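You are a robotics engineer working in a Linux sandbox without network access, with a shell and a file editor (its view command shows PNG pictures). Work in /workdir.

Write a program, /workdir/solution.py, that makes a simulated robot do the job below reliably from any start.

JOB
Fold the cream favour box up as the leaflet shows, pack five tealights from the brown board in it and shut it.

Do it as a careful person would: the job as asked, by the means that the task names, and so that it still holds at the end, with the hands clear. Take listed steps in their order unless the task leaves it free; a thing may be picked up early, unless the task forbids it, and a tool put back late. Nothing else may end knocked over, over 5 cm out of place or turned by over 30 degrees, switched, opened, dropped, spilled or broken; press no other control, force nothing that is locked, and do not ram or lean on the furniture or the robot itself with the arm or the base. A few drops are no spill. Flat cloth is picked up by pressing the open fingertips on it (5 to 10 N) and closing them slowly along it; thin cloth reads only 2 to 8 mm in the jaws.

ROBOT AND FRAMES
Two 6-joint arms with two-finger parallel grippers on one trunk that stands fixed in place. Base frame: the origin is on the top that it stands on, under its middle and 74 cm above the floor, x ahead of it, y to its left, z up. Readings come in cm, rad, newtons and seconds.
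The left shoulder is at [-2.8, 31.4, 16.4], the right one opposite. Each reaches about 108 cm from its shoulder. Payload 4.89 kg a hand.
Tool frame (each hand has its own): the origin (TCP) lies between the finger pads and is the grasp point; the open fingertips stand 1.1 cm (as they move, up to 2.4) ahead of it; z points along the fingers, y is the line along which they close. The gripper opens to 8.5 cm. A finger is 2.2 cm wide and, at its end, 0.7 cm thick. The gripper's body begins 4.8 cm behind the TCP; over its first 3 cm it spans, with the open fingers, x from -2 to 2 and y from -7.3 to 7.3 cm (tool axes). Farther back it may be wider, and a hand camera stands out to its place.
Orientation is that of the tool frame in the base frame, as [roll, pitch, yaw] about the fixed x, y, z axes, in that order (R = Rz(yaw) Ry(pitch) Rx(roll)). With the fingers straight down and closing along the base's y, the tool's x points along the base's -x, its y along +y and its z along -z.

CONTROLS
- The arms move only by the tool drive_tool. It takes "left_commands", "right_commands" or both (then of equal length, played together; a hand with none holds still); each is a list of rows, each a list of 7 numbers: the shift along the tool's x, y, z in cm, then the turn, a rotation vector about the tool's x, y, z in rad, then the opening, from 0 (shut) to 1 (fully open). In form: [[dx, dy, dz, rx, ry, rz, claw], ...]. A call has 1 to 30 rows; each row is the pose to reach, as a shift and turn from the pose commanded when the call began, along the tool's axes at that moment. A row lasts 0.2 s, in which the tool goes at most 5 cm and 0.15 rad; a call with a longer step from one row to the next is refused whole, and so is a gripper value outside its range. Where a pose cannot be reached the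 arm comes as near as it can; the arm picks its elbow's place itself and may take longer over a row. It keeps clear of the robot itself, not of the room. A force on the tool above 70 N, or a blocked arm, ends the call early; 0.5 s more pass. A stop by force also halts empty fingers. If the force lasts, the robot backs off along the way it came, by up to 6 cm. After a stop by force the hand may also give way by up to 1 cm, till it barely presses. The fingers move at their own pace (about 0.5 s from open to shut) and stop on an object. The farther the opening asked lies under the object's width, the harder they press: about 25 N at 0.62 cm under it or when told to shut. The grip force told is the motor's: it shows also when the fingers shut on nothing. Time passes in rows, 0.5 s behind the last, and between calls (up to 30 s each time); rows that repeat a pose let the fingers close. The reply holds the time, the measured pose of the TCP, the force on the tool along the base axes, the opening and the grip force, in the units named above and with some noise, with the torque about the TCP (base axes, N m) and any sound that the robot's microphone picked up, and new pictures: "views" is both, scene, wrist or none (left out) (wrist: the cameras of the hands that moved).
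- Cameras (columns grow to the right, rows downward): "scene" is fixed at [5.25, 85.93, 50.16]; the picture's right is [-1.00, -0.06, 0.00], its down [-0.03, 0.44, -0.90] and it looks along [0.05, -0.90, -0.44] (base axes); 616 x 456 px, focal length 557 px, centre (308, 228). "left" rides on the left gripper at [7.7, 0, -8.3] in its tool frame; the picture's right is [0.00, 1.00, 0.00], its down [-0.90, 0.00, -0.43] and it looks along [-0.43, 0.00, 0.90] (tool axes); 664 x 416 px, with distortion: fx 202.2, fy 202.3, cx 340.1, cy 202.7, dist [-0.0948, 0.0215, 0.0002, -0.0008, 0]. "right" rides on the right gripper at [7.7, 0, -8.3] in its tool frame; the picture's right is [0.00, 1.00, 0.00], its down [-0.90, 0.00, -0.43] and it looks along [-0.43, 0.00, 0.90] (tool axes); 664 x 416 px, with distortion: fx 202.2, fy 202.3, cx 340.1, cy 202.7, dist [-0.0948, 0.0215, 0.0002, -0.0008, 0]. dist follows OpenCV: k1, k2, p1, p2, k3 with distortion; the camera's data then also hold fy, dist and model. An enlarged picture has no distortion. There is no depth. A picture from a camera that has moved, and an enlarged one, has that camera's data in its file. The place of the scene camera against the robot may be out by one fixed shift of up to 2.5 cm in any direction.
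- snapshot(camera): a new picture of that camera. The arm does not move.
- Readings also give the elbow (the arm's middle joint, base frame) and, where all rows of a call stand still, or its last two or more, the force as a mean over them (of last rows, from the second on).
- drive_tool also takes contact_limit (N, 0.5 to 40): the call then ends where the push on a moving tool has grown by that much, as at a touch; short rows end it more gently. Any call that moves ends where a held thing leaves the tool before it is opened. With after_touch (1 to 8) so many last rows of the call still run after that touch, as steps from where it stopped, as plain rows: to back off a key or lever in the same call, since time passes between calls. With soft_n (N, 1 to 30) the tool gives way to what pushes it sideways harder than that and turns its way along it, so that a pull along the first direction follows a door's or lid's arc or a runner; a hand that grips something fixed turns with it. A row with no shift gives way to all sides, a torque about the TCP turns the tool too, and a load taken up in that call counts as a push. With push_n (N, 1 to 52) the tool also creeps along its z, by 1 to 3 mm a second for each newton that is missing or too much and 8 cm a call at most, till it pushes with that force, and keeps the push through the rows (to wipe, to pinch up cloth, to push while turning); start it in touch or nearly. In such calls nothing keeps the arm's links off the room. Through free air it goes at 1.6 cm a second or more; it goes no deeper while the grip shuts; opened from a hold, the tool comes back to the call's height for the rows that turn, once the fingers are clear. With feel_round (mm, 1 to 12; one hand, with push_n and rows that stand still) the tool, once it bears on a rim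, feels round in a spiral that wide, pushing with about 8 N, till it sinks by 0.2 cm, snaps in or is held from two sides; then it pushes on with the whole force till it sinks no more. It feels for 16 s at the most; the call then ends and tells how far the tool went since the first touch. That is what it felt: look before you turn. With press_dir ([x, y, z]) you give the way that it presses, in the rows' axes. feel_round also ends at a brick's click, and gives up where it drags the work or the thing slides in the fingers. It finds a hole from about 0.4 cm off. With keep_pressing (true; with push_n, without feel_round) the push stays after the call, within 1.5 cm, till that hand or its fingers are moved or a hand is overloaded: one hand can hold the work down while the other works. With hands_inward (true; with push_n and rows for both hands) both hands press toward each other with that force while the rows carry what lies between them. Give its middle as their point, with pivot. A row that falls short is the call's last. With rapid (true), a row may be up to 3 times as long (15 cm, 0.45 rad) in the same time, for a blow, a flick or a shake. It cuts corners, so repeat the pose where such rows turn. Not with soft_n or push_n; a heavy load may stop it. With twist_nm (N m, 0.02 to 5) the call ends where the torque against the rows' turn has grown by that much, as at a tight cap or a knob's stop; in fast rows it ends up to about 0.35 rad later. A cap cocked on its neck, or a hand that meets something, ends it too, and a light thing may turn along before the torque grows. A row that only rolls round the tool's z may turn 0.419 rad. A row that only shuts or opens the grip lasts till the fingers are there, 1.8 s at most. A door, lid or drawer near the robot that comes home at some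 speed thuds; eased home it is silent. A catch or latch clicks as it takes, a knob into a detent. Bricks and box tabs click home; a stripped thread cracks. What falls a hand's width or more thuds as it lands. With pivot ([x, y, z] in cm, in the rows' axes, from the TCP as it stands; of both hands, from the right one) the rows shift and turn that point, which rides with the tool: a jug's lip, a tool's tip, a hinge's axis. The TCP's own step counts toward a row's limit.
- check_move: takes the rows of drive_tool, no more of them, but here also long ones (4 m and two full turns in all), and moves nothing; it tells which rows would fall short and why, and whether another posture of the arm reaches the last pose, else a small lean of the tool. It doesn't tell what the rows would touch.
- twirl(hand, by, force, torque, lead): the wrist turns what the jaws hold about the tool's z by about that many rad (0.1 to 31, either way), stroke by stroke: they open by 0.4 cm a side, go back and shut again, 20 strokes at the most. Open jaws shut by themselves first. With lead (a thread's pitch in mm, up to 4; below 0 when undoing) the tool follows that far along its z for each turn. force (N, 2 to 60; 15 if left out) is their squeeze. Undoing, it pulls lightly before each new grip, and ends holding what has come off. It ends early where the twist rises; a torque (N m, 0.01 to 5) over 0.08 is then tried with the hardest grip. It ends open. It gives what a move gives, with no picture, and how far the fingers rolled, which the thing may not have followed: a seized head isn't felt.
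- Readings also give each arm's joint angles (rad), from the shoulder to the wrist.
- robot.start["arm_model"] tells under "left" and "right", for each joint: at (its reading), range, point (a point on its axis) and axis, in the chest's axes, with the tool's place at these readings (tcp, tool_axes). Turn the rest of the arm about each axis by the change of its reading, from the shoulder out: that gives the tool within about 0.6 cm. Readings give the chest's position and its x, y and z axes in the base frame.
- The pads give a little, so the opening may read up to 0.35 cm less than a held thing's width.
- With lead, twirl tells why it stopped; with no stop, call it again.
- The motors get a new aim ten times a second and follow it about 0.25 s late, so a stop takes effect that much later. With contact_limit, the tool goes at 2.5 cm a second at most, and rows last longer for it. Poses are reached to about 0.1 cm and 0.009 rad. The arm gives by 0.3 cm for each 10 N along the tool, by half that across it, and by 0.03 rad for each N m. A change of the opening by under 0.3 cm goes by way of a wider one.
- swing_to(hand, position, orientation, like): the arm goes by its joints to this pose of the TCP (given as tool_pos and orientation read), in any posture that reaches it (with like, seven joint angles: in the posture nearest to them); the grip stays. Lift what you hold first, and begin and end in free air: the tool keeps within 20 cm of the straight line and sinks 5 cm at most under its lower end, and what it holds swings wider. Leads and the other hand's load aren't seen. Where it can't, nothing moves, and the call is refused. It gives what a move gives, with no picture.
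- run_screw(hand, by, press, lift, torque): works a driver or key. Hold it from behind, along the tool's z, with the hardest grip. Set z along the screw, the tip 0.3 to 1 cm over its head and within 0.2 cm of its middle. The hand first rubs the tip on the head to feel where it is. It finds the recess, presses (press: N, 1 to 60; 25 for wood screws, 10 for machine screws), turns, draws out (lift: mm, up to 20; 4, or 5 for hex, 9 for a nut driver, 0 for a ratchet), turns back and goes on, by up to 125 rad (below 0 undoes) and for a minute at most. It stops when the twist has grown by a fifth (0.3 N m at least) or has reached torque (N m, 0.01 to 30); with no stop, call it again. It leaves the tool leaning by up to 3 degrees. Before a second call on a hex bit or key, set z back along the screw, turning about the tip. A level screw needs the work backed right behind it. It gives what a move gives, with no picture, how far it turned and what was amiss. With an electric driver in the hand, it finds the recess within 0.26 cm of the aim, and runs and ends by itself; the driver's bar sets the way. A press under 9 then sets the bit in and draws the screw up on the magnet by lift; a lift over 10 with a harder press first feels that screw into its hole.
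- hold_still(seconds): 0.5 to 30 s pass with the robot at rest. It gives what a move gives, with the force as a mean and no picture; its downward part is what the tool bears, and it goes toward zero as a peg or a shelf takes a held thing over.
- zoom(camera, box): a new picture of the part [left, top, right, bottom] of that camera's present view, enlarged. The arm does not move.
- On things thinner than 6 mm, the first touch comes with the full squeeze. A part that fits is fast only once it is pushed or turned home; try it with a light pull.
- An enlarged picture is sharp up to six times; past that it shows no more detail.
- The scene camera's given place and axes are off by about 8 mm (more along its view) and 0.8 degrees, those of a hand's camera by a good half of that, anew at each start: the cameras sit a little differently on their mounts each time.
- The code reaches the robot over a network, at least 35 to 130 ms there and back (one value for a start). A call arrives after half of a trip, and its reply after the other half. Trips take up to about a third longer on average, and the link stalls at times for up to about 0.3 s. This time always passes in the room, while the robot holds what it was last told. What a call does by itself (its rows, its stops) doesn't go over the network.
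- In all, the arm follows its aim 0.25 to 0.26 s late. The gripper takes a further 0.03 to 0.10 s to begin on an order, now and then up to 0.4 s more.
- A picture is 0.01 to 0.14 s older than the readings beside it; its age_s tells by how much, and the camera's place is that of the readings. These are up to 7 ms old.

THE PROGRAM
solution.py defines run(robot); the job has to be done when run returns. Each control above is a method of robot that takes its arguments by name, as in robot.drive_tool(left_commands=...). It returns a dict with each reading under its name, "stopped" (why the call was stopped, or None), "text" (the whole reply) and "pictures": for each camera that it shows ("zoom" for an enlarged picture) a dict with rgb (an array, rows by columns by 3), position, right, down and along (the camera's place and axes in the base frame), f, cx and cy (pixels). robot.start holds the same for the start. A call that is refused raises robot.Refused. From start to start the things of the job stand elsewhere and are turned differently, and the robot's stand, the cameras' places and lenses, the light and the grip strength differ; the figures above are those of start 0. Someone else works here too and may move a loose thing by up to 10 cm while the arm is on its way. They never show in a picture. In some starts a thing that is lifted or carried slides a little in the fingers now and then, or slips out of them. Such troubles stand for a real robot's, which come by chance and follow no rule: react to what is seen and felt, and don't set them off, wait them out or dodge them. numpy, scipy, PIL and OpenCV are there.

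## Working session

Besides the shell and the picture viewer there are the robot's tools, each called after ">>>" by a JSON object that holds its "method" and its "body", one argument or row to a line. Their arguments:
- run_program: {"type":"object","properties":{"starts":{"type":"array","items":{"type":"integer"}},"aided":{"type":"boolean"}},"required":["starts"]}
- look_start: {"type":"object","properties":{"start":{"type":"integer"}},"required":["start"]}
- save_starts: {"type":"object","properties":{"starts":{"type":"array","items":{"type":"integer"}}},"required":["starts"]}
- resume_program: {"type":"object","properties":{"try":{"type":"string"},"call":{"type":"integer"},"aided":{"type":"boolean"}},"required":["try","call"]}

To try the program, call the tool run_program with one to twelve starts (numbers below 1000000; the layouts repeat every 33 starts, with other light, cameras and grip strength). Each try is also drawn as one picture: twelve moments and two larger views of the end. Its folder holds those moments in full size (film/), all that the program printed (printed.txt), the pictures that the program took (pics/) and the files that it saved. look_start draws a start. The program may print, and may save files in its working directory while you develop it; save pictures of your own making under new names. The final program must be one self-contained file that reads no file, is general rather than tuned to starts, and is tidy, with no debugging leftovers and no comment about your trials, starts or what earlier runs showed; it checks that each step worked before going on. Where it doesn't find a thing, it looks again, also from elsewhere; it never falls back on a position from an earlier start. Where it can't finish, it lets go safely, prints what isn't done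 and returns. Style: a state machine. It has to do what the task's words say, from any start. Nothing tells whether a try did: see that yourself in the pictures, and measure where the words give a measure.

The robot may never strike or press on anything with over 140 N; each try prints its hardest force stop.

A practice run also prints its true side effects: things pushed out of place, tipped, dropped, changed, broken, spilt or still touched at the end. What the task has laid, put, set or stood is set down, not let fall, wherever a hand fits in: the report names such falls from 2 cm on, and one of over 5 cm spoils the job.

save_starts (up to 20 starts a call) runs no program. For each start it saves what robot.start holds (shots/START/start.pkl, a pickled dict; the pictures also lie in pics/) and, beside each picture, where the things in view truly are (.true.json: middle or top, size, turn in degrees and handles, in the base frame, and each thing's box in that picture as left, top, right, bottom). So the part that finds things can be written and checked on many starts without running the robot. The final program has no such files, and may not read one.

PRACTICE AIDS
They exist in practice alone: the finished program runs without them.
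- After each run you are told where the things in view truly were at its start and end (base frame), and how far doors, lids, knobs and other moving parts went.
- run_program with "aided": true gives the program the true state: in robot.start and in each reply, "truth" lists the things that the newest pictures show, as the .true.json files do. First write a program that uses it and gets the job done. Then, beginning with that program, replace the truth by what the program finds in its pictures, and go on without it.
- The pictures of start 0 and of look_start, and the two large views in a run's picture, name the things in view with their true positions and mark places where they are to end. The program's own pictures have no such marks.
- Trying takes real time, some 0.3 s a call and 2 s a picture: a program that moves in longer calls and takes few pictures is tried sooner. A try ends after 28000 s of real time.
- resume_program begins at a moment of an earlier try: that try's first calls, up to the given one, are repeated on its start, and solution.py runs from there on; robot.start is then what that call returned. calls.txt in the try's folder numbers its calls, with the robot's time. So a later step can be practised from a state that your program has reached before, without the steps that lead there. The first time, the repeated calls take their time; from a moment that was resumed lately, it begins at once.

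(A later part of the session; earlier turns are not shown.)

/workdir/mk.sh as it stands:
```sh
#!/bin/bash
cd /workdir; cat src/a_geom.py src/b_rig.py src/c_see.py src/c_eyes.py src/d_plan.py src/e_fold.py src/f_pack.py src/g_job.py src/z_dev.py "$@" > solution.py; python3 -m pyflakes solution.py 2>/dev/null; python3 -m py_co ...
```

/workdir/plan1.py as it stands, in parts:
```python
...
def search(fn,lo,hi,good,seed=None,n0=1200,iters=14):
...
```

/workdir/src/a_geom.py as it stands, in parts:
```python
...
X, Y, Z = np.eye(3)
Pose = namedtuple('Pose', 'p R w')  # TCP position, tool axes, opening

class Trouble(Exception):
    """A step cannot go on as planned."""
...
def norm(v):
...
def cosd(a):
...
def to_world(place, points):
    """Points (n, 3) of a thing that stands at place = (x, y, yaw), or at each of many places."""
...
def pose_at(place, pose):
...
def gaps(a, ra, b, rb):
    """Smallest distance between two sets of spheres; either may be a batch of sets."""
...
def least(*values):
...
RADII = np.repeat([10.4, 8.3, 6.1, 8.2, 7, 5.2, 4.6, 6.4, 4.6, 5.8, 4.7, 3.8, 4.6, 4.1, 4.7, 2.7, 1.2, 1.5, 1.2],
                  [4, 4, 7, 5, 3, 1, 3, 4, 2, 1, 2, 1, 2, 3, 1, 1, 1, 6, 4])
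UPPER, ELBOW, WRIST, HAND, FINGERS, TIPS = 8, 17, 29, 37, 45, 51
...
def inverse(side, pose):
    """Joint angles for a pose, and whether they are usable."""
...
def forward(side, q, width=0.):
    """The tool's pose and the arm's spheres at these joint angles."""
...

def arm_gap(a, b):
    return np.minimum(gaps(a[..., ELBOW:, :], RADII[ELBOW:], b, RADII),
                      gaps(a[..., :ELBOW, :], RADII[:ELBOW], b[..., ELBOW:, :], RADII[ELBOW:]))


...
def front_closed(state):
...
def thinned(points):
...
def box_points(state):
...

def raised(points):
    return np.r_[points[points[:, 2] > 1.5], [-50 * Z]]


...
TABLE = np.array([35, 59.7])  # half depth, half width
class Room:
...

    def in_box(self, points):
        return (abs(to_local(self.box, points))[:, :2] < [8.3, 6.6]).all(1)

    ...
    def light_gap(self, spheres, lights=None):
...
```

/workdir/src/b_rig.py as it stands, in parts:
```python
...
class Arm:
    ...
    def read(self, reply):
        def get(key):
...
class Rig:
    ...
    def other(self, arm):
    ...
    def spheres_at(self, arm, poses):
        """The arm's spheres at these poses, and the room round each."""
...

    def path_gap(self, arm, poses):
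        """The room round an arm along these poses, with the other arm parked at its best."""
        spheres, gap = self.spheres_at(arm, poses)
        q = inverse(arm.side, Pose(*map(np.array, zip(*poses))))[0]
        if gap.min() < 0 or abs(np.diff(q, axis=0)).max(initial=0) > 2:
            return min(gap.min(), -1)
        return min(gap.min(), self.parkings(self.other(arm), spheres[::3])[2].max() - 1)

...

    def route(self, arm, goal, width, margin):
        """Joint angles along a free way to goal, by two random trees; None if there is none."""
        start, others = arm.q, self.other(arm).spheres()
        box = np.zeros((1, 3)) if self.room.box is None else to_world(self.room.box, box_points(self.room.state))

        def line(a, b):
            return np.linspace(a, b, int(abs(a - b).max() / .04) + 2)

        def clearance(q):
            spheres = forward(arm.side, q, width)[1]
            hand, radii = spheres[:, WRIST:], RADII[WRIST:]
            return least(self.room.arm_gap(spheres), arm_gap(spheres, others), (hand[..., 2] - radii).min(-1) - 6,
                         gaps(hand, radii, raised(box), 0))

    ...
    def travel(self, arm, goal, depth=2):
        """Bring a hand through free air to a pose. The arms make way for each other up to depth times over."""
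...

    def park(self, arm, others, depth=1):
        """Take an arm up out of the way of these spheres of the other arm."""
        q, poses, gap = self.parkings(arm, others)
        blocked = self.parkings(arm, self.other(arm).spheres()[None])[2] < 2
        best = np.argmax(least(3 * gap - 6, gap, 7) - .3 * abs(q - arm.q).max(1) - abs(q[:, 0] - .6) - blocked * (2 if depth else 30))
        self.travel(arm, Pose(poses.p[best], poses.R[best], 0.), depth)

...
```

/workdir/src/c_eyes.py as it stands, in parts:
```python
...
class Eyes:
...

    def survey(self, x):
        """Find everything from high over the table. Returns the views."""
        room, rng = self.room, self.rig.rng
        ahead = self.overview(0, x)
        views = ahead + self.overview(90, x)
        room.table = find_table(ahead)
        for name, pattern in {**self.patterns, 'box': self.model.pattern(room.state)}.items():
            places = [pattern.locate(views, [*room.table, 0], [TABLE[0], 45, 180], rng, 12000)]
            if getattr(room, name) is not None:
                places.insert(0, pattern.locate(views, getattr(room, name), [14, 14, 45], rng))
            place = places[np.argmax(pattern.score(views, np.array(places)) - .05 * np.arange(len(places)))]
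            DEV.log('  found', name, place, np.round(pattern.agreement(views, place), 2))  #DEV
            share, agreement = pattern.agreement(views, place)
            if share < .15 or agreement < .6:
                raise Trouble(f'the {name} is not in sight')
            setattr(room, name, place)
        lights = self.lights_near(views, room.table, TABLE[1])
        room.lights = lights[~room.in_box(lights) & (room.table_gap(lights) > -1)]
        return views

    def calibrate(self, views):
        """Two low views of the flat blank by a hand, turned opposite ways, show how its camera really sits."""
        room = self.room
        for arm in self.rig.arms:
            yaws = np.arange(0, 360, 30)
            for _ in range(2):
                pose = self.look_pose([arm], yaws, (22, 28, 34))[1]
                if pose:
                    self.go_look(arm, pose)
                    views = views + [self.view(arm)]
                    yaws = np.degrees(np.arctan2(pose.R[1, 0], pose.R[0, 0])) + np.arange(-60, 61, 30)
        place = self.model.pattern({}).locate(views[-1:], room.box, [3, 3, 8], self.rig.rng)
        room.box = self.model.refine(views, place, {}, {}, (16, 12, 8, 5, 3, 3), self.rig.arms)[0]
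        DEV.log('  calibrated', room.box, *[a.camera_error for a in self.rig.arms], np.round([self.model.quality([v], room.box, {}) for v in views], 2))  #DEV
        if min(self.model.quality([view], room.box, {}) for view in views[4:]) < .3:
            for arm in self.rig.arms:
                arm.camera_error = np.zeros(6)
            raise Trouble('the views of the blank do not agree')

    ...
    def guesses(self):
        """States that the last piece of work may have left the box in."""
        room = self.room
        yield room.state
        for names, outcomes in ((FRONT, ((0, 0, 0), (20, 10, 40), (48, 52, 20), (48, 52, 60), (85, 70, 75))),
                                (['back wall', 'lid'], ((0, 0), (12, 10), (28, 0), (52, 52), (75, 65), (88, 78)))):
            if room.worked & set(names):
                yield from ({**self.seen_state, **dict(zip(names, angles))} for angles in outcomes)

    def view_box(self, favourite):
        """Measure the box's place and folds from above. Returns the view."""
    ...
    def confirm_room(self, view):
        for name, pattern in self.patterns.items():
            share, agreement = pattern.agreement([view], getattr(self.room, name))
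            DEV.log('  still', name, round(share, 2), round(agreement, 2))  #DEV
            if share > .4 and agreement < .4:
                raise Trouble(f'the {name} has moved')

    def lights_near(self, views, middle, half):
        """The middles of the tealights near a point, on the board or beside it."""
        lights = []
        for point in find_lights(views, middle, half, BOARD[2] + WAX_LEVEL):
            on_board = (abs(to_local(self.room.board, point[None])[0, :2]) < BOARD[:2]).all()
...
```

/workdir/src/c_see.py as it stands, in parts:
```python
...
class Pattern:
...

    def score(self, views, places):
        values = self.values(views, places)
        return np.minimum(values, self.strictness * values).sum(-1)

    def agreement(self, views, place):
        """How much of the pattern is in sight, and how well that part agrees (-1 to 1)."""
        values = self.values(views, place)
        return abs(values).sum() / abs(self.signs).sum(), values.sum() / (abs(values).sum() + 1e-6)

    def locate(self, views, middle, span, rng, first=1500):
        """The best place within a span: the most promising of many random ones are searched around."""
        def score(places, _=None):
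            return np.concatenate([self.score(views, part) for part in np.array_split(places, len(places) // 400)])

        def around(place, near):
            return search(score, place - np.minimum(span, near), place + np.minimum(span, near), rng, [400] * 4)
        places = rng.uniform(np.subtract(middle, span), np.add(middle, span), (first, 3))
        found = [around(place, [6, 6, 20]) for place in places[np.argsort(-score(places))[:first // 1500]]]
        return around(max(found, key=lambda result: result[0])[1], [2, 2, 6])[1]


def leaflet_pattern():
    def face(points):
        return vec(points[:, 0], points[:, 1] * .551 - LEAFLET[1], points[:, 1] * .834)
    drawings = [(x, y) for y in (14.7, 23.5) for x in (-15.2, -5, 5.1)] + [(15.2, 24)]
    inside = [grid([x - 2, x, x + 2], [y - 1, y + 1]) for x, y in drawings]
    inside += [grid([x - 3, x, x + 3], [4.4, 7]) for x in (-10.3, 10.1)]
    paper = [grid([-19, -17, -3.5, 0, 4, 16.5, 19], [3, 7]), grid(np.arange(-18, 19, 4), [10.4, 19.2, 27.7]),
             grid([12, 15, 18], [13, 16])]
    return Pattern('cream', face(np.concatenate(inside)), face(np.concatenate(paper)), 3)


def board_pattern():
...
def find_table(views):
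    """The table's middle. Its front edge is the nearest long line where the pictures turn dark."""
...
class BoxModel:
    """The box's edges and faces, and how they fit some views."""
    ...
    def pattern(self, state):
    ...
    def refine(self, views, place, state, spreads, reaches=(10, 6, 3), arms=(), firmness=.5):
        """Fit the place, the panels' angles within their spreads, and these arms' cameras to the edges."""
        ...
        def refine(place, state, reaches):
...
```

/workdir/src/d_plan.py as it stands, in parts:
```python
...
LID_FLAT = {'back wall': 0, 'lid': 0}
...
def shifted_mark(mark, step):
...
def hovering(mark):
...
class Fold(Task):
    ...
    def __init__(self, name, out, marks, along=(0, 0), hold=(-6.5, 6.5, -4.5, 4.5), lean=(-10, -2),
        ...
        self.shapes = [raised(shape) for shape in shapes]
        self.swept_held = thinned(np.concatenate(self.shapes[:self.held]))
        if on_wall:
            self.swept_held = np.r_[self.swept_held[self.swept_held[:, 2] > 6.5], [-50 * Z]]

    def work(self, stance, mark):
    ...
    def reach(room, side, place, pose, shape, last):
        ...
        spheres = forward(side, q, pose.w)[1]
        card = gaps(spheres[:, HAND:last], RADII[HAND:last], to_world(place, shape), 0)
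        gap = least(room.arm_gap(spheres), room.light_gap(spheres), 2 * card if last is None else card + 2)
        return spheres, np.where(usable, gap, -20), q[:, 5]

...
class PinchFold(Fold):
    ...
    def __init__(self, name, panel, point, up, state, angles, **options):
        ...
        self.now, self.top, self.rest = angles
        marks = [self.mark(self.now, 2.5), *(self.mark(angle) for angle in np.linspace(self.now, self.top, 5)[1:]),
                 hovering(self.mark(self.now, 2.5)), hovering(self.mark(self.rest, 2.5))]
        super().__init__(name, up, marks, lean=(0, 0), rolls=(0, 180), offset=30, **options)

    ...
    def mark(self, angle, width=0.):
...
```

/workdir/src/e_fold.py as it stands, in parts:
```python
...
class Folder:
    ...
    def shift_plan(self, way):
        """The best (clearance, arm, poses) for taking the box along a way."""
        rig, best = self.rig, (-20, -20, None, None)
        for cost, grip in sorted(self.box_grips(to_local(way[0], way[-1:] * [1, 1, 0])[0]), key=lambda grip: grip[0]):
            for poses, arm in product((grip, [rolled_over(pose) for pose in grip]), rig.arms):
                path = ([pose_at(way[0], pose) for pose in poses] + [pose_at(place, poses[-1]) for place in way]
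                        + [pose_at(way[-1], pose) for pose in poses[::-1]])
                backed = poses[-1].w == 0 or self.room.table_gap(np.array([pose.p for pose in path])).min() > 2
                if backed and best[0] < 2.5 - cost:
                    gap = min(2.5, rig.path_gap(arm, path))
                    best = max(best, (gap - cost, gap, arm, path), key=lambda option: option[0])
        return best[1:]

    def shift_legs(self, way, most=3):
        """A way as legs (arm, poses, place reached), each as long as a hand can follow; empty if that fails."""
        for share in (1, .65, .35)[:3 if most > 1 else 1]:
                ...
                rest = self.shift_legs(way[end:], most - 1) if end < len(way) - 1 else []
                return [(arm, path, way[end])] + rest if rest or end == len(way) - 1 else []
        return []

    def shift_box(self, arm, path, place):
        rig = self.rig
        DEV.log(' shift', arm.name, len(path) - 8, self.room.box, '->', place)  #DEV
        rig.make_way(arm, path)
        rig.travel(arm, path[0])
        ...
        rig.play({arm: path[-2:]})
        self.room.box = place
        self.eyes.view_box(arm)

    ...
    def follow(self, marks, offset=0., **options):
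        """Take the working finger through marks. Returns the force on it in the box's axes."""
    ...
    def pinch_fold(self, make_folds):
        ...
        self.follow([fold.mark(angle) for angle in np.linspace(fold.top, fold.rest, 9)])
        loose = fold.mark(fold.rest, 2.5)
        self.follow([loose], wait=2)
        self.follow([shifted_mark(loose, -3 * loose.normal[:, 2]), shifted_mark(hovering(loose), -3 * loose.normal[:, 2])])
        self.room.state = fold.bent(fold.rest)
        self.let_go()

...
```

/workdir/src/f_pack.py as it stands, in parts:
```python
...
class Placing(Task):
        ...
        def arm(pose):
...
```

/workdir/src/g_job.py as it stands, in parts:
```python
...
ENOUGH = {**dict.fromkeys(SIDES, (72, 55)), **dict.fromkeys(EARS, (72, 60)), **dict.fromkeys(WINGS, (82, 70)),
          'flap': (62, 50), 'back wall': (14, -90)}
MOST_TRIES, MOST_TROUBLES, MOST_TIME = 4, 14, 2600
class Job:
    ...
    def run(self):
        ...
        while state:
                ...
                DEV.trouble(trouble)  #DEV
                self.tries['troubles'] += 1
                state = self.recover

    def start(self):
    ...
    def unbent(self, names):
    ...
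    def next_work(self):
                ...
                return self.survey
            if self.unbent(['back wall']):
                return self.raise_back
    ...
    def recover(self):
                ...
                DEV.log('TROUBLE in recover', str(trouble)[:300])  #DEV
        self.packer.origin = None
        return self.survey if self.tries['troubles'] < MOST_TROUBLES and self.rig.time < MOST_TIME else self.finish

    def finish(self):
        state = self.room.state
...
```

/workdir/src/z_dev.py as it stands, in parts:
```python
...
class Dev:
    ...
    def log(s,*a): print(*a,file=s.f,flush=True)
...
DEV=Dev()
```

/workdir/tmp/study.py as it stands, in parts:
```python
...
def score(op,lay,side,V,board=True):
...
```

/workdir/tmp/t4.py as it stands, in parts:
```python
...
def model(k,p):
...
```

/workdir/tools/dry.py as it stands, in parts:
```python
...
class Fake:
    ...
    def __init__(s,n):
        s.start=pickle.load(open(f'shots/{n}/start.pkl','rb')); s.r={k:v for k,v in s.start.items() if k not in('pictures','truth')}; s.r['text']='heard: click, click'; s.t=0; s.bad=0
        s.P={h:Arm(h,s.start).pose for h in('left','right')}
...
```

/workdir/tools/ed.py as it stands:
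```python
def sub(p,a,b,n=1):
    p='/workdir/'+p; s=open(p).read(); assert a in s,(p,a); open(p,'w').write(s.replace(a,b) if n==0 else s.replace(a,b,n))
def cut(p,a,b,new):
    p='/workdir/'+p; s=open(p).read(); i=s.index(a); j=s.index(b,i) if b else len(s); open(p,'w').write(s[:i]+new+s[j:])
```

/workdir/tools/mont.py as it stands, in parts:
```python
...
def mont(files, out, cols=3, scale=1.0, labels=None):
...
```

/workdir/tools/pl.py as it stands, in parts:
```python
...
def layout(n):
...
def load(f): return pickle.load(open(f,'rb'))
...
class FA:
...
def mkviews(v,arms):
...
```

View /workdir/runs/052_start44/film.png

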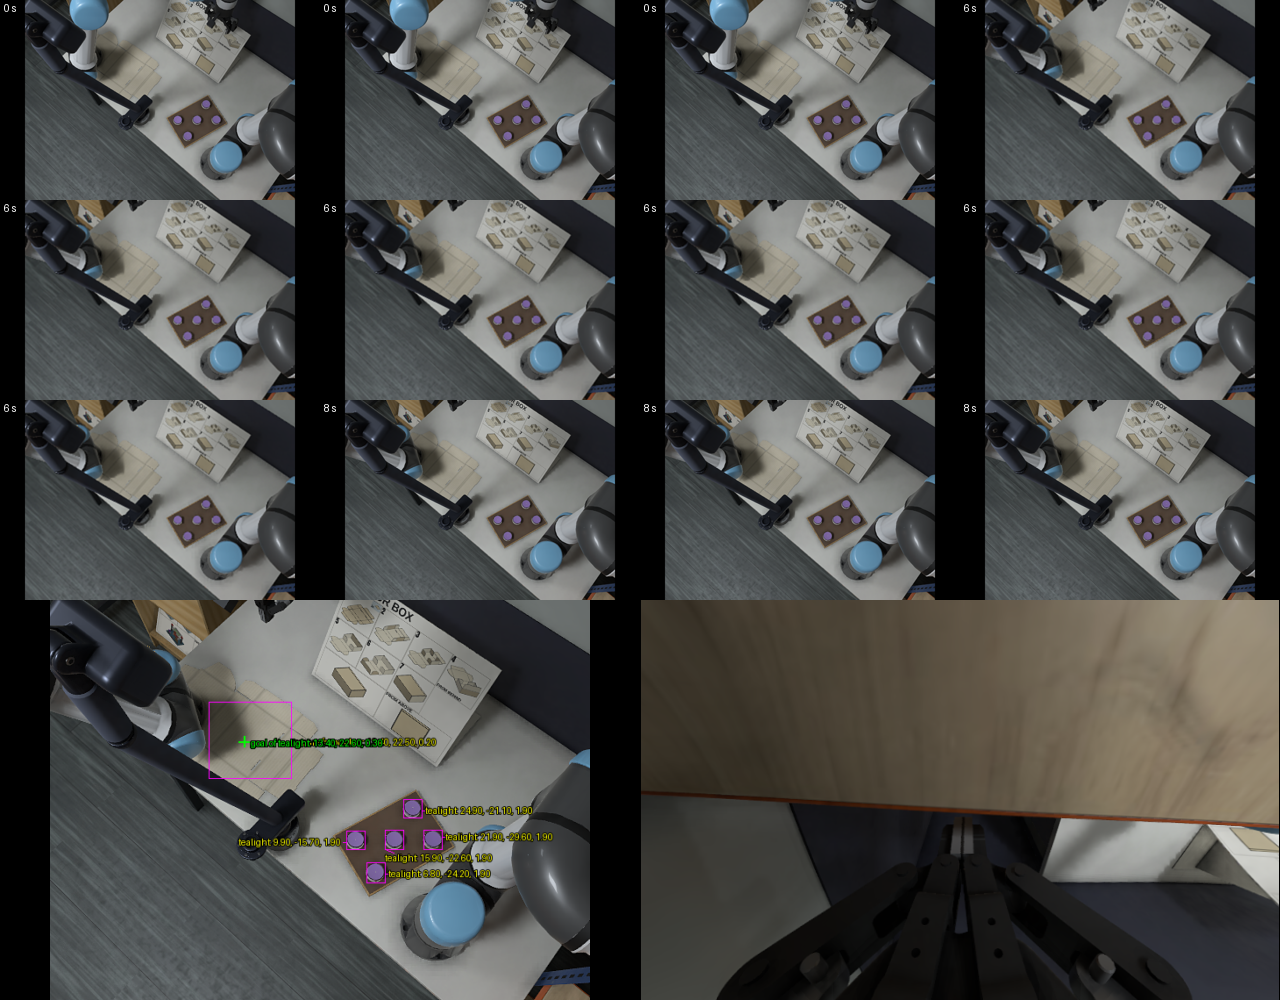

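```bash
cd /workdir; python3 - <<'E'
exec(open('tools/pl.py').read())
q=[(round(load(d)['right_joint angles'][0],2),int(d.split('/')[1])) for d in glob.glob('shots/*/start.pkl')]; print(sorted(q)[:14])
from PIL import Image
ims=[np.array(Image.open(f'shots/{n}/pics/000_scene.png').convert('RGB')) for n in (44,11,77,110,143,176)]
mont(ims,'tmp/m1.png',3,1)
s=load('shots/44/start.pkl'); print({k:v for k,v in s['pictures']['scene'].items() if k!='rgb'}); print(s['arm_model']['right'])
E
```

```text
[(-1.61, 44), (-1.35, 33), (-1.15, 360), (-0.81, 11), (-0.76, 1003), (-0.74, 143), (-0.73, 77), (-0.72, 4), (-0.71, 3), (-0.7, 352), (-0.69, 0), (-0.66, 46), (-0.64, 13), (-0.64, 36)]
{'position': array([-20.62, -32.61, 129.82]), 'right': array([ 0.64, -0.76,  0.  ]), 'down': array([-0.72, -0.61, -0.34]), 'along': array([ 0.26,  0.22, -0.94]), 'f': 626.4, 'cx': 308.0, 'cy': 228.0, 'age_s': 0.103}
{'at': [-1.60535, 0.08779, 0.0, 1.43082, 1.51983, 1.57115, -1.60588], 'range': [[-2.96706, 2.96706], [-1.65806, 1.95477], [0.0, 0.0], [0.03491, 2.86234], [-1.15192, 4.76475], [-2.96706, 2.96706], [-3.05433, 3.05433]], 'point': [[6.0, -42.0, 0.0], [19.79, -42.48, 0.0], [19.79, -42.48, 0.0], [6.57, -45.75, 42.34], [5.22, -84.87, 44.39], [17.91, -85.31, 44.39], [17.56, -95.32, 34.4]], 'axis': [[0.0, 0.0, 1.0], [0.9994, -0.0345, 0.0], [0.0, 0.0, 0.0], [0.9994, -0.0345, 0.0], [-0.9994, 0.0345, 0.0], [0.0345, 0.9994, -0.0012], [-0.0003, -0.0012, -1.0]], 'slides': [False, False, False, False, False, False, False], 'tcp': [17.56, -95.34, 20.19], 'tool_axes': [[-1.0, -0.0005, 0.0003], [-0.0005, 1.0, -0.0012], [-0.0003, -0.0012, -1.0]]}
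```

View /workdir/tmp/m1.png

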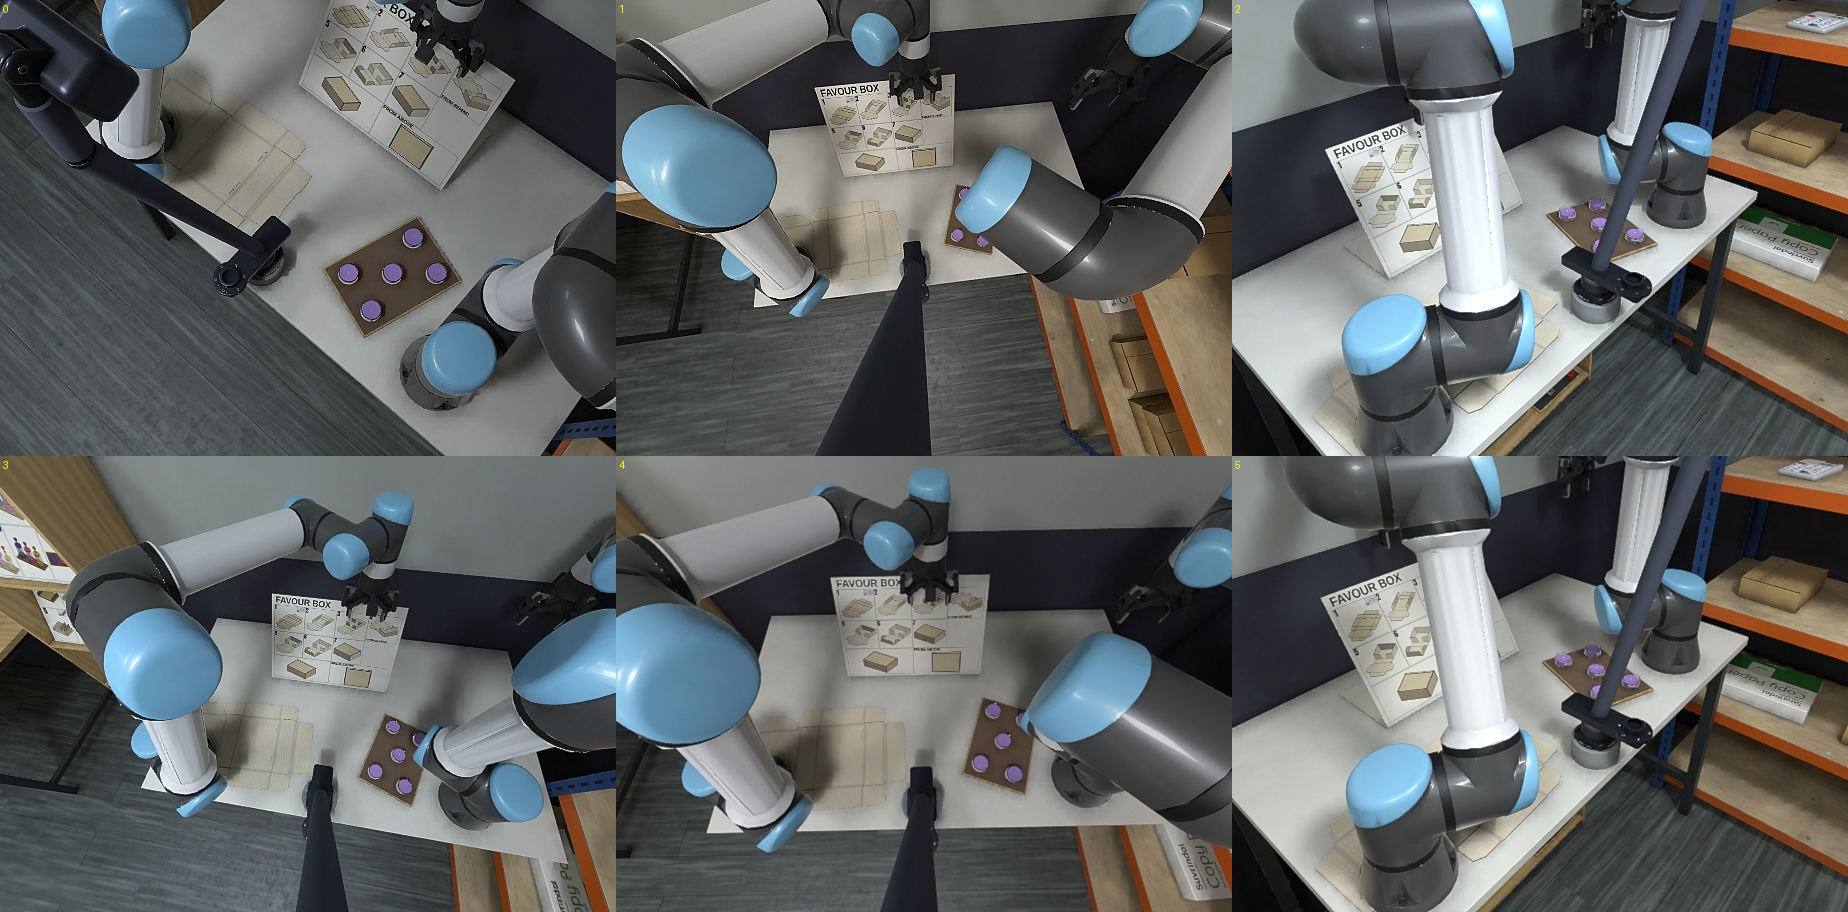

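```bash
cd /workdir; cat > tools/surv.py <<'E'
exec(open('/workdir/tools/pl.py').read())
M=BoxModel(); P={'leaflet':leaflet_pattern(),'board':board_pattern(),'box':M.pattern({})}
def sets():
    for d in sorted(glob.glob('runs/052_*')):
        n=int(d.split('start')[1]); fs=sorted(glob.glob(d+'/v*.pkl')); vs=[load(f) for f in fs]; vs=[v for v in vs if all(abs(p[0][2]-46)<.3 for p in v['poses'])]
        arms={k:FA(k) for k in('left','right')}
        for i in range(0,len(vs)-3,4): yield n,i,sum((mkviews(v,arms) for v in vs[i:i+4]),[])
def err(name,p,n):
    t=dict(zip(('box','board','leaflet'),layout(n)))[name]; e=p-t; m=180 if name=='board' else 360; e[2]=(e[2]+m/2)%m-m/2; return norm(e*[1,1,.25]),t
if __name__=='__main__':
  for n,i,views in sets():
    table=find_table(views[:2]); out=[]
    for name,pat in P.items():
        t0=time.process_time(); r=[pat.locate(views,[*table,0],[TABLE[0],45,180],np.random.default_rng(s),int(os.environ.get('N',12000))) for s in range(int(os.environ.get('S',3)))]
        t=err(name,r[0],n)[1]; t=pat.locate(views,t,[2,2,5],np.random.default_rng(0))
        out.append(f'{name} {pat.score(views,t):.2f}: '+' '.join('ok' if err(name,p,n)[0]<2.5 else f'X{pat.score(views,p):.2f}' for p in r)+f' ({(time.process_time()-t0)/len(r):.1f}s)')
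    print(n,i,' | '.join(out),flush=True)
E
python3 tools/surv.py
```

```text
331 0 leaflet 1.40: ok ok ok (0.5s) | board 1.16: ok ok ok (0.7s) | box 0.74: ok ok ok (0.7s)
331 4 leaflet 1.37: ok ok ok (0.5s) | board 1.18: ok ok ok (0.6s) | box 0.73: ok ok ok (0.7s)
334 0 leaflet 1.32: X0.15 ok ok (0.5s) | board 1.17: ok ok ok (0.6s) | box 0.74: ok ok ok (0.7s)
334 4 leaflet 1.34: X0.12 ok ok (0.5s) | board 1.13: ok ok ok (0.6s) | box 0.70: ok ok ok (0.7s)
339 0 leaflet 1.39: ok X0.18 ok (0.5s) | board 1.22: ok ok ok (0.6s) | box 0.58: ok ok ok (0.7s)
339 4 leaflet 1.36: X0.12 ok ok (0.4s) | board 1.13: ok ok ok (0.5s) | box 0.57: ok ok ok (0.6s)
346 0 leaflet 0.57: ok ok ok (0.4s) | board 1.23: ok ok ok (0.5s) | box 0.69: ok ok ok (0.6s)
349 0 leaflet -0.04: X0.62 X0.63 X0.63 (0.4s) | board 1.37: ok ok ok (0.5s) | box 0.75: ok ok ok (0.6s)
352 0 leaflet 1.19: ok ok ok (0.4s) | board 1.07: ok ok ok (0.5s) | box 0.75: ok ok ok (0.5s)
357 0 leaflet 1.28: X0.10 X0.09 ok (0.3s) | board 1.24: ok ok ok (0.4s) | box 0.61: ok ok ok (0.5s)
357 4 leaflet 1.28: X0.10 ok ok (0.4s) | board 1.22: ok ok ok (0.5s) | box 0.59: ok ok ok (0.6s)
358 0 leaflet 1.30: ok ok ok (0.4s) | board 1.21: ok ok ok (0.6s) | box 0.63: ok ok ok (0.6s)
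360 0 leaflet 1.35: ok ok X0.17 (0.4s) | board 1.17: ok ok ok (0.5s) | box 0.53: ok ok ok (0.6s)
42 0 leaflet 1.43: ok ok ok (0.4s) | board 1.26: ok ok ok (0.5s) | box 0.57: ok ok ok (0.7s)
9 0 leaflet 1.48: ok ok ok (0.4s) | board 1.30: ok ok ok (0.6s) | box 0.60: ok ok ok (0.6s)
```

```bash
cd /workdir; python3 - <<'E'
exec(open('tools/ed.py').read())
cut('src/c_see.py','    def score(self, views, places):','    def agreement','''    def score(self, views, places, lenient=False):
        values = self.values(views, places)
        return (values if lenient else np.minimum(values, self.strictness * values)).sum(-1)

''')
cut('src/c_see.py','        def score(places, _=None):','def leaflet_pattern','''        def around(place, near):
            near = np.minimum(span, near)
            return search(lambda places, _: self.score(views, places), place - near, place + near, rng, [400] * 4)
        places = rng.uniform(np.subtract(middle, span), np.add(middle, span), (first, 3))
        promise = np.concatenate([self.score(views, part, True) for part in np.array_split(places, first // 400)])
        found = [around(place, [6, 6, 20]) for place in places[np.argsort(-promise)[:first // 1500]]]
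        return around(max(found, key=lambda result: result[0])[1], [2, 2, 6])[1]


''')
E
cat > tmp/s2.py <<'E'
__name__='x'
exec(open('/workdir/tools/surv.py').read())
for n,i,views in sets():
    t=layout(n)[0]; out=[]
    for st in (1,4):
        pat=M.pattern({}); pat.strictness=st; rng=np.random.default_rng(0)
        a=pat.locate(views,t,[3,3,8],rng); f=to_world(t,10.8*Y[None])[0]+[0,0,t[2]+180]; b=pat.locate(views,f,[8,8,30],rng,3000)
        out+=[round(float(pat.score(views,p)),2) for p in(a,b)]+[round(float(err('box',a,n)[0]),1)]
    out+=[round(float(M.score(views,M.refine(views,p,{},{},(12,6))[0],{}))) for p in (a,b)]
    print(n,i,out)
E
python3 tmp/s2.py; N=36000 S=4 python3 tools/surv.py
```

```text
331 0 [0.74, 0.66, 0.6, 0.67, 0.45, 0.8, 664, 452]
331 4 [0.73, 0.64, 0.6, 0.66, 0.44, 1.0, 606, 386]
334 0 [0.74, 0.63, 0.5, 0.69, 0.46, 0.7, 614, 437]
334 4 [0.7, 0.61, 1.0, 0.65, 0.47, 1.1, 575, 403]
339 0 [0.58, 0.57, 0.9, 0.47, 0.39, 0.9, 530, 413]
339 4 [0.57, 0.55, 1.0, 0.47, 0.33, 0.9, 484, 344]
346 0 [0.69, 0.61, 0.6, 0.54, 0.35, 0.4, 501, 364]
349 0 [0.75, 0.68, 0.3, 0.69, 0.5, 0.4, 678, 470]
352 0 [0.75, 0.66, 0.5, 0.65, 0.52, 2.1, 639, 500]
357 0 [0.61, 0.56, 0.4, 0.49, 0.34, 0.2, 584, 422]
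357 4 [0.59, 0.54, 0.6, 0.5, 0.31, 0.6, 540, 348]
358 0 [0.63, 0.57, 0.8, 0.6, 0.47, 1.0, 563, 459]
360 0 [0.53, 0.48, 0.7, 0.37, 0.32, 0.8, 455, 337]
42 0 [0.57, 0.56, 0.8, 0.45, 0.38, 0.7, 568, 403]
9 0 [0.6, 0.58, 0.2, 0.51, 0.41, 0.2, 631, 440]
331 0 leaflet 1.40: ok ok ok ok (1.2s) | board 1.16: ok ok ok ok (1.5s) | box 0.74: ok ok ok ok (1.5s)
331 4 leaflet 1.36: ok ok ok ok (0.9s) | board 1.18: ok ok ok ok (1.2s) | box 0.73: ok ok ok ok (1.4s)
334 0 leaflet 1.32: ok ok ok ok (1.0s) | board 1.17: ok ok ok ok (1.3s) | box 0.74: ok ok ok ok (1.8s)
334 4 leaflet 1.34: ok ok ok ok (1.2s) | board 1.13: ok ok ok ok (1.5s) | box 0.70: ok ok ok ok (1.5s)
339 0 leaflet 1.39: ok ok ok ok (1.0s) | board 1.22: ok ok ok ok (1.7s) | box 0.58: ok ok ok ok (1.9s)
339 4 leaflet 1.36: ok ok ok ok (1.2s) | board 1.13: ok ok ok ok (1.6s) | box 0.57: ok ok ok ok (2.0s)
346 0 leaflet 0.57: ok ok ok ok (1.0s) | board 1.23: ok ok ok ok (1.3s) | box 0.69: ok ok ok ok (1.5s)
349 0 leaflet -0.04: X0.62 X0.62 X0.63 X0.62 (1.2s) | board 1.37: ok ok ok ok (1.2s) | box 0.75: ok ok ok ok (1.3s)
352 0 leaflet 1.19: ok ok ok ok (0.9s) | board 1.07: ok ok ok ok (1.1s) | box 0.75: ok ok ok ok (1.3s)
357 0 leaflet 1.28: ok ok ok ok (0.8s) | board 1.24: ok ok ok ok (1.2s) | box 0.61: ok ok ok ok (1.3s)
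357 4 leaflet 1.28: ok ok ok ok (0.9s) | board 1.22: ok ok ok ok (1.1s) | box 0.59: ok ok ok ok (1.2s)
358 0 leaflet 1.30: ok ok ok ok (0.8s) | board 1.21: ok ok ok ok (1.1s) | box 0.63: ok ok ok ok (1.3s)
360 0 leaflet 1.34: ok ok ok ok (0.9s) | board 1.17: ok ok ok ok (1.4s) | box 0.53: ok ok ok ok (1.7s)
42 0 leaflet 1.43: ok ok ok ok (1.2s) | board 1.26: ok ok ok ok (1.4s) | box 0.57: ok ok ok ok (1.3s)
9 0 leaflet 1.48: ok ok ok ok (1.4s) | board 1.30: ok ok ok ok (1.5s) | box 0.60: ok ok ok ok (1.5s)
```

```bash
cd /workdir; python3 - <<'E'
exec(open('tools/ed.py').read())
# --- survey
cut('src/c_eyes.py',"        for name, pattern in {**self.patterns, 'box'","        lights = self.lights_near(views, room.table","""        for name, pattern in self.patterns.items():
            place = self.anywhere(pattern, views)
            DEV.log('  found', name, place, np.round(pattern.agreement(views, place), 2))  #DEV
            share, agreement = pattern.agreement(views, place)
            if share < .15 or agreement < .6:
                raise Trouble(f'the {name} is not in sight')
            setattr(room, name, place)
        room.box = max(self.box_places(views), key=lambda option: option[0])[1]
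        DEV.log('  found box', room.box)  #DEV
""")
sub('src/c_eyes.py',"        room, rng = self.room, self.rig.rng\n        ahead","        room = self.room\n        ahead")
sub('src/c_eyes.py',"    def survey(self, x):",'''    def anywhere(self, pattern, views):
        return pattern.locate(views, [*self.room.table, 0], [TABLE[0], 45, 180], self.rig.rng, 45000)

    def box_places(self, views):
        """Places that fit the card in sight, either way round, each with its score."""
        for state in self.guesses():
            pattern = self.model.pattern(state)
            found = self.anywhere(pattern, views)
            opposite = np.r_[to_world(found, 2 * pattern.points).mean(0)[:2], found[2] + 180]
            for place in (found, pattern.locate(views, opposite, [8, 8, 30], self.rig.rng, 3000)):
                as_before = 0 if self.room.box is None else 25 * cosd(place[2] - self.room.box[2])
                yield self.model.score(views, place, state) + as_before, place

    def survey(self, x):''')
sub('src/c_eyes.py',"((0, 0), (12, 10), (28, 0), (52, 52)","((0, 0), (12, 10), (28, 0), (31, -31), (52, 52)")
# --- shoulder
sub('src/a_geom.py','''def arm_gap(a, b):''','''def shoulder_gap(spheres, card):
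    return gaps(spheres[..., 6:11, :], RADII[6:11], card, 0) + .5


def arm_gap(a, b):''')
sub('src/a_geom.py','''    def in_box(self, points):''','''    def card(self, places=None):
        """The box's raised points, where it stands or at each of some places."""
        if self.box is None:
            return -50 * Z[None]
        return to_world(self.box if places is None else places, raised(box_points(self.state)))

    def in_box(self, points):''')
cut('src/b_rig.py','    def path_gap(','    def route(','''    def path_gap(self, arm, poses, places=None):
        """The room round an arm along these poses, with the other arm parked at its best. If the box
        goes along, places tells where it is at each pose."""
        spheres, gap = self.spheres_at(arm, poses)
        q = inverse(arm.side, Pose(*map(np.array, zip(*poses))))[0]
        if gap.min() < 0 or abs(np.diff(q, axis=0)).max(initial=0) > 2:
            return min(gap.min(), -1)
        return min(gap.min(), shoulder_gap(spheres, self.room.card(places)).min(),
                   self.parkings(self.other(arm), spheres[::3], places)[2].max() - 1)

    def parkings(self, arm, others, places=None):
        """Raised postures of an arm: joint angles, poses, and their gaps to these spheres of the other arm."""
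        q = np.array([[q1, -.12, bend, bend - .12, np.pi / 2, np.clip(arm.q[5], -1.5, 1.5)]
                      for q1 in (1.7, 1.3, .9, .5, 0, -.4) for bend in (1.2, .7)])
        poses, spheres = forward(arm.side, q)
        free = np.minimum(self.room.arm_gap(spheres), shoulder_gap(spheres, self.room.card(places).reshape(-1, 3)))
        return q, poses, np.where(free > 1.5, arm_gap(others[:, None], spheres[None]).min(0), -20)

''')
sub('src/b_rig.py','''        start, others = arm.q, self.other(arm).spheres()
        box = np.zeros((1, 3)) if self.room.box is None else to_world(self.room.box, box_points(self.room.state))
''','''        start, others, card = arm.q, self.other(arm).spheres(), self.room.card()
''')
sub('src/b_rig.py','gaps(hand, radii, raised(box), 0))','gaps(hand, radii, card, 0), shoulder_gap(spheres, card) + 1)')
cut('src/b_rig.py','    def park(',None,'''    def park(self, arm, others, depth=1, places=None):
        """Take an arm up out of the way of these spheres of the other arm."""
        q, poses, gap = self.parkings(arm, others, places)
        blocked = self.parkings(arm, self.other(arm).spheres()[None])[2] < 2
        effort = .3 * abs(q - arm.q).max(1) + abs(q[:, 0] - .6) + blocked * (2 if depth else 30)
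        best = np.argmax(least(3 * gap - 6, gap, 7) - effort)
        self.travel(arm, Pose(poses.p[best], poses.R[best], 0.), depth)

    def make_way(self, arm, poses, places=None):
        """Park the other arm if it stands near these poses, or near the box at these places."""
        spheres, idle = self.spheres_at(arm, poses)[0], self.other(arm)
        card = self.room.card(places).reshape(-1, 3)
        if arm_gap(spheres, idle.spheres()).min() < 5 or shoulder_gap(idle.spheres(), card) < 2:
            self.park(idle, spheres, places=places)


''')
sub('src/e_fold.py','''        rig, best = self.rig, (-20, -20, None, None)
''','''        rig, best, places = self.rig, (-20, -20, None, None), np.pad(way, ((4, 4), (0, 0)), 'edge')
''')
sub('src/e_fold.py','''                path = ([pose_at(way[0], pose) for pose in poses] + [pose_at(place, poses[-1]) for place in way]
                        + [pose_at(way[-1], pose) for pose in poses[::-1]])
''','''                path = list(map(pose_at, places, poses + poses[-1:] * len(way) + poses[::-1]))
''')
sub('src/e_fold.py','rig.path_gap(arm, path))\n                    best','rig.path_gap(arm, path, places))\n                    best')
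sub('src/e_fold.py','"""A way as legs (arm, poses, place reached)','"""A way as legs (arm, poses, places passed)')
sub('src/e_fold.py','return [(arm, path, way[end])] + rest','return [(arm, path, way[:end + 1])] + rest')
sub('src/e_fold.py','def shift_box(self, arm, path, place):','def shift_box(self, arm, path, way):')
sub('src/e_fold.py',"'->', place)  #DEV\n        rig.make_way(arm, path)","'->', way[-1])  #DEV\n        rig.make_way(arm, path, way)")
sub('src/e_fold.py',"        self.room.box = place\n        self.eyes.view_box(arm)","        self.room.box = way[-1]\n        self.eyes.view_box(arm)")
cut('src/d_plan.py',"        card = gaps(spheres[:, HAND:last]","        return spheres, np.where(usable, gap","""        card = to_world(place, shape)
        hand = gaps(spheres[:, HAND:last], RADII[HAND:last], card, 0)
        gap = least(room.arm_gap(spheres), room.light_gap(spheres), shoulder_gap(spheres, card),
                    2 * hand if last is None else hand + 2)
""")
sub('src/d_plan.py',"""        self.swept_held = thinned(np.concatenate(self.shapes[:self.held]))
        if on_wall:
            self.swept_held = np.r_[self.swept_held[self.swept_held[:, 2] > 6.5], [-50 * Z]]
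""","""        edges = thinned(np.concatenate(self.shapes[:self.held]))
        self.swept_held = raised(edges, 6.5) if on_wall else thinned(raised(np.r_[edges, edges * [1, 1, .6]]))
""")
sub('src/a_geom.py',"""def raised(points):
    return np.r_[points[points[:, 2] > 1.5], [-50 * Z]]""","""def raised(points, level=1.5):
    return np.r_[points[points[:, 2] > level], FAR]""")
sub('src/a_geom.py',"Pose = namedtuple","FAR = -50 * Z[None]  # a point in nobody's way, so that no set of obstacles is empty\nPose = namedtuple")
sub('src/a_geom.py',"return -50 * Z[None]\n        return to_world","return FAR\n        return to_world")
for f in ('a_geom','f_pack'): sub(f'src/{f}.py',"[-50 * Z]]","FAR]",0)
# --- pinch exit
sub('src/d_plan.py',"""        marks = [self.mark(self.now, 2.5), *(self.mark(angle) for angle in np.linspace(self.now, self.top, 5)[1:]),
                 hovering(self.mark(self.now, 2.5)), hovering(self.mark(self.rest, 2.5))]
""","""        self.loose = self.mark(self.rest, 2.5)
        self.clear = shifted_mark(self.loose, -3 * self.loose.normal[:, 2])
        marks = [self.mark(self.now, 2.5), *(self.mark(angle) for angle in np.linspace(self.now, self.top, 5)[1:]),
                 hovering(self.mark(self.now, 2.5)), hovering(self.clear), self.loose]
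""")
cut('src/e_fold.py',"        loose = fold.mark(fold.rest, 2.5)","        self.room.state = fold.bent","""        self.follow([fold.loose], wait=2)
        self.follow([fold.clear, hovering(fold.clear)])
""")
# --- job
sub('src/g_job.py',"'back wall': (14, -90)","'back wall': (14, 8)")
sub('src/g_job.py',"if self.unbent(['back wall']):","if self.unbent(['back wall']) and self.tries['back wall'] < MOST_TRIES:")
sub('src/g_job.py',"        self.packer.origin = None\n","        self.packer.origin = None\n        if front_closed(self.room.state):\n            self.room.worked |= set(LID_FLAT)\n")
E
grep -n "50 \* Z" src/[a-g]*.py; ./mk.sh; (TAG=a timeout 560 python3 tools/dry.py 28 22 30 6 4 0 9 > tmp/da.txt 2>&1 &) ; TAG=b timeout 560 python3 tools/dry.py 27 16 14 19 1 29 2; sleep 5; cat tmp/da.txt
```

```text
src/a_geom.py:17:FAR = -50 * Z[None]  # a point in nobody's way, so that no set of obstacles is empty
27 01000112010000010 DONE bad 0 sim 886 cpu 17
16 01000111110000000 DONE bad 0 sim 908 cpu 15
14 01000011010000000 DONE bad 0 sim 872 cpu 11
19 11001111010000001 DONE bad 0 sim 966 cpu 21
1 00000110100000000 DONE bad 0 sim 828 cpu 6
29 11000010110000000 DONE bad 0 sim 892 cpu 11
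2 01011010120000010 DONE bad 0 sim 939 cpu 17
28 01001120110000010 DONE bad 0 sim 974 cpu 22
22 11001111010000000 DONE bad 0 sim 938 cpu 15
30 01011111020000010 DONE bad 0 sim 978 cpu 19
6 12001100110000000 DONE bad 0 sim 905 cpu 15
4 01001001020000020 DONE bad 0 sim 944 cpu 20
0 00011100010000000 DONE bad 0 sim 860 cpu 10
```

```bash
cd /workdir; cp solution.py tmp/sol_d.py; (for s in 1 2 3; do SOL=tmp/sol_d.py SEED=$s TAG=a$s python3 tools/dry.py 28 22 30 6 4 9 27 0 3 5 7 8; done > tmp/da.txt 2>&1 &) ; (SOL=tmp/sol_d.py SEED=1 TAG=b python3 tools/dry.py 10 11 12 13 14 15 16 17 18 19 20 21 23 24 25 26 29 31 32 > tmp/db.txt 2>&1 &)
python3 - <<'E'
exec(open('tools/pl.py').read())
from PIL import Image
ims=[]
for n in (77,360,44):
    p=load(f'shots/{n}/start.pkl')['pictures']['scene']; wall=layout(n)[2][0]+22.4
    im=cv2.resize(p['rgb'],None,fx=1.5,fy=1.5)
    def px(P):
        d=np.array(P)-p['position']; z=d@p['along']; return tuple(int(1.5*v) for v in (p['cx']+p['f']*(d@p['right'])/z,p['cy']+p['f']*(d@p['down'])/z))
    cv2.polylines(im,[np.array([px([wall-x,y,0]) for x,y in((0,-60),(70,-60),(70,60),(0,60))])],True,(0,255,0),1)
    for z in range(-40,101,10):
        for x in (wall-59,wall-54,wall-100): cv2.circle(im,px([x,-65,z]),2,(255,255,0),-1)
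        cv2.putText(im,str(z),px([wall-100,-65,z]),0,.4,(255,255,255))
    ims.append(im)
mont(ims[:2],'tmp/m1.png',2,1)
E
```

```text
(no output)
```

View /workdir/tmp/m1.png

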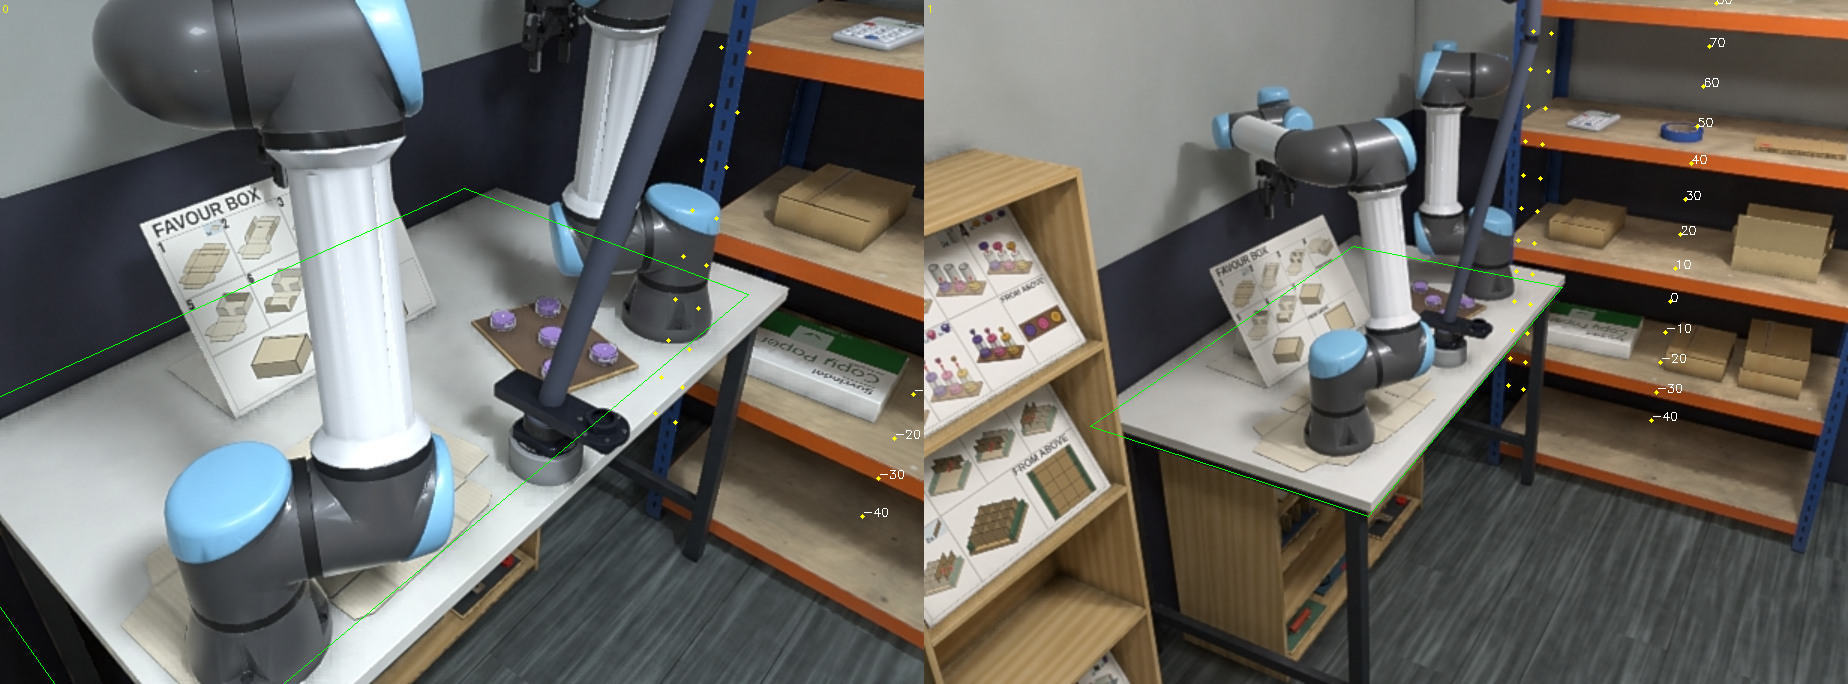

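```bash
cd /workdir; python3 - <<'E'
exec(open('tools/ed.py').read())
sub('src/g_job.py',"self.tries['troubles'] += 1","self.tries['troubles'] += 5 if 'blocked' in str(trouble) else 1")
E
cat > strip.sh <<'E'
#!/bin/bash
cd /workdir; cat src/a_geom.py src/b_rig.py src/c_see.py src/c_eyes.py src/d_plan.py src/e_fold.py src/f_pack.py src/g_job.py | grep -v '#DEV' > ${1:-solution.py}; python3 -m py_compile ${1:-solution.py}; grep -n DEV ${1:-solution.py}
E
chmod +x strip.sh; ./strip.sh tmp/final.py; sleep 520; cat tmp/da.txt tmp/db.txt | awk '{print}' | grep -v "DONE bad 0"; cat tmp/da.txt tmp/db.txt | wc -l
```

```text
16 0T01000111110000000 DONE no free way for the right arm bad 0 sim 927 cpu 15
47
```

```bash
cd /workdir; sleep 100; cat tmp/da.txt tmp/db.txt | grep -v "DONE bad 0"; cat tmp/da.txt tmp/db.txt | wc -l; ./mk.sh; cp -r src src_053; python3 -c "print([(n,n%33) for n in (339,358,352,366,368,371,373,375,376,378,383,386)])"
```

```text
16 0T01000111110000000 DONE no free way for the right arm bad 0 sim 927 cpu 15
53
[(339, 9), (358, 28), (352, 22), (366, 3), (368, 5), (371, 8), (373, 10), (375, 12), (376, 13), (378, 15), (383, 20), (386, 23)]
```

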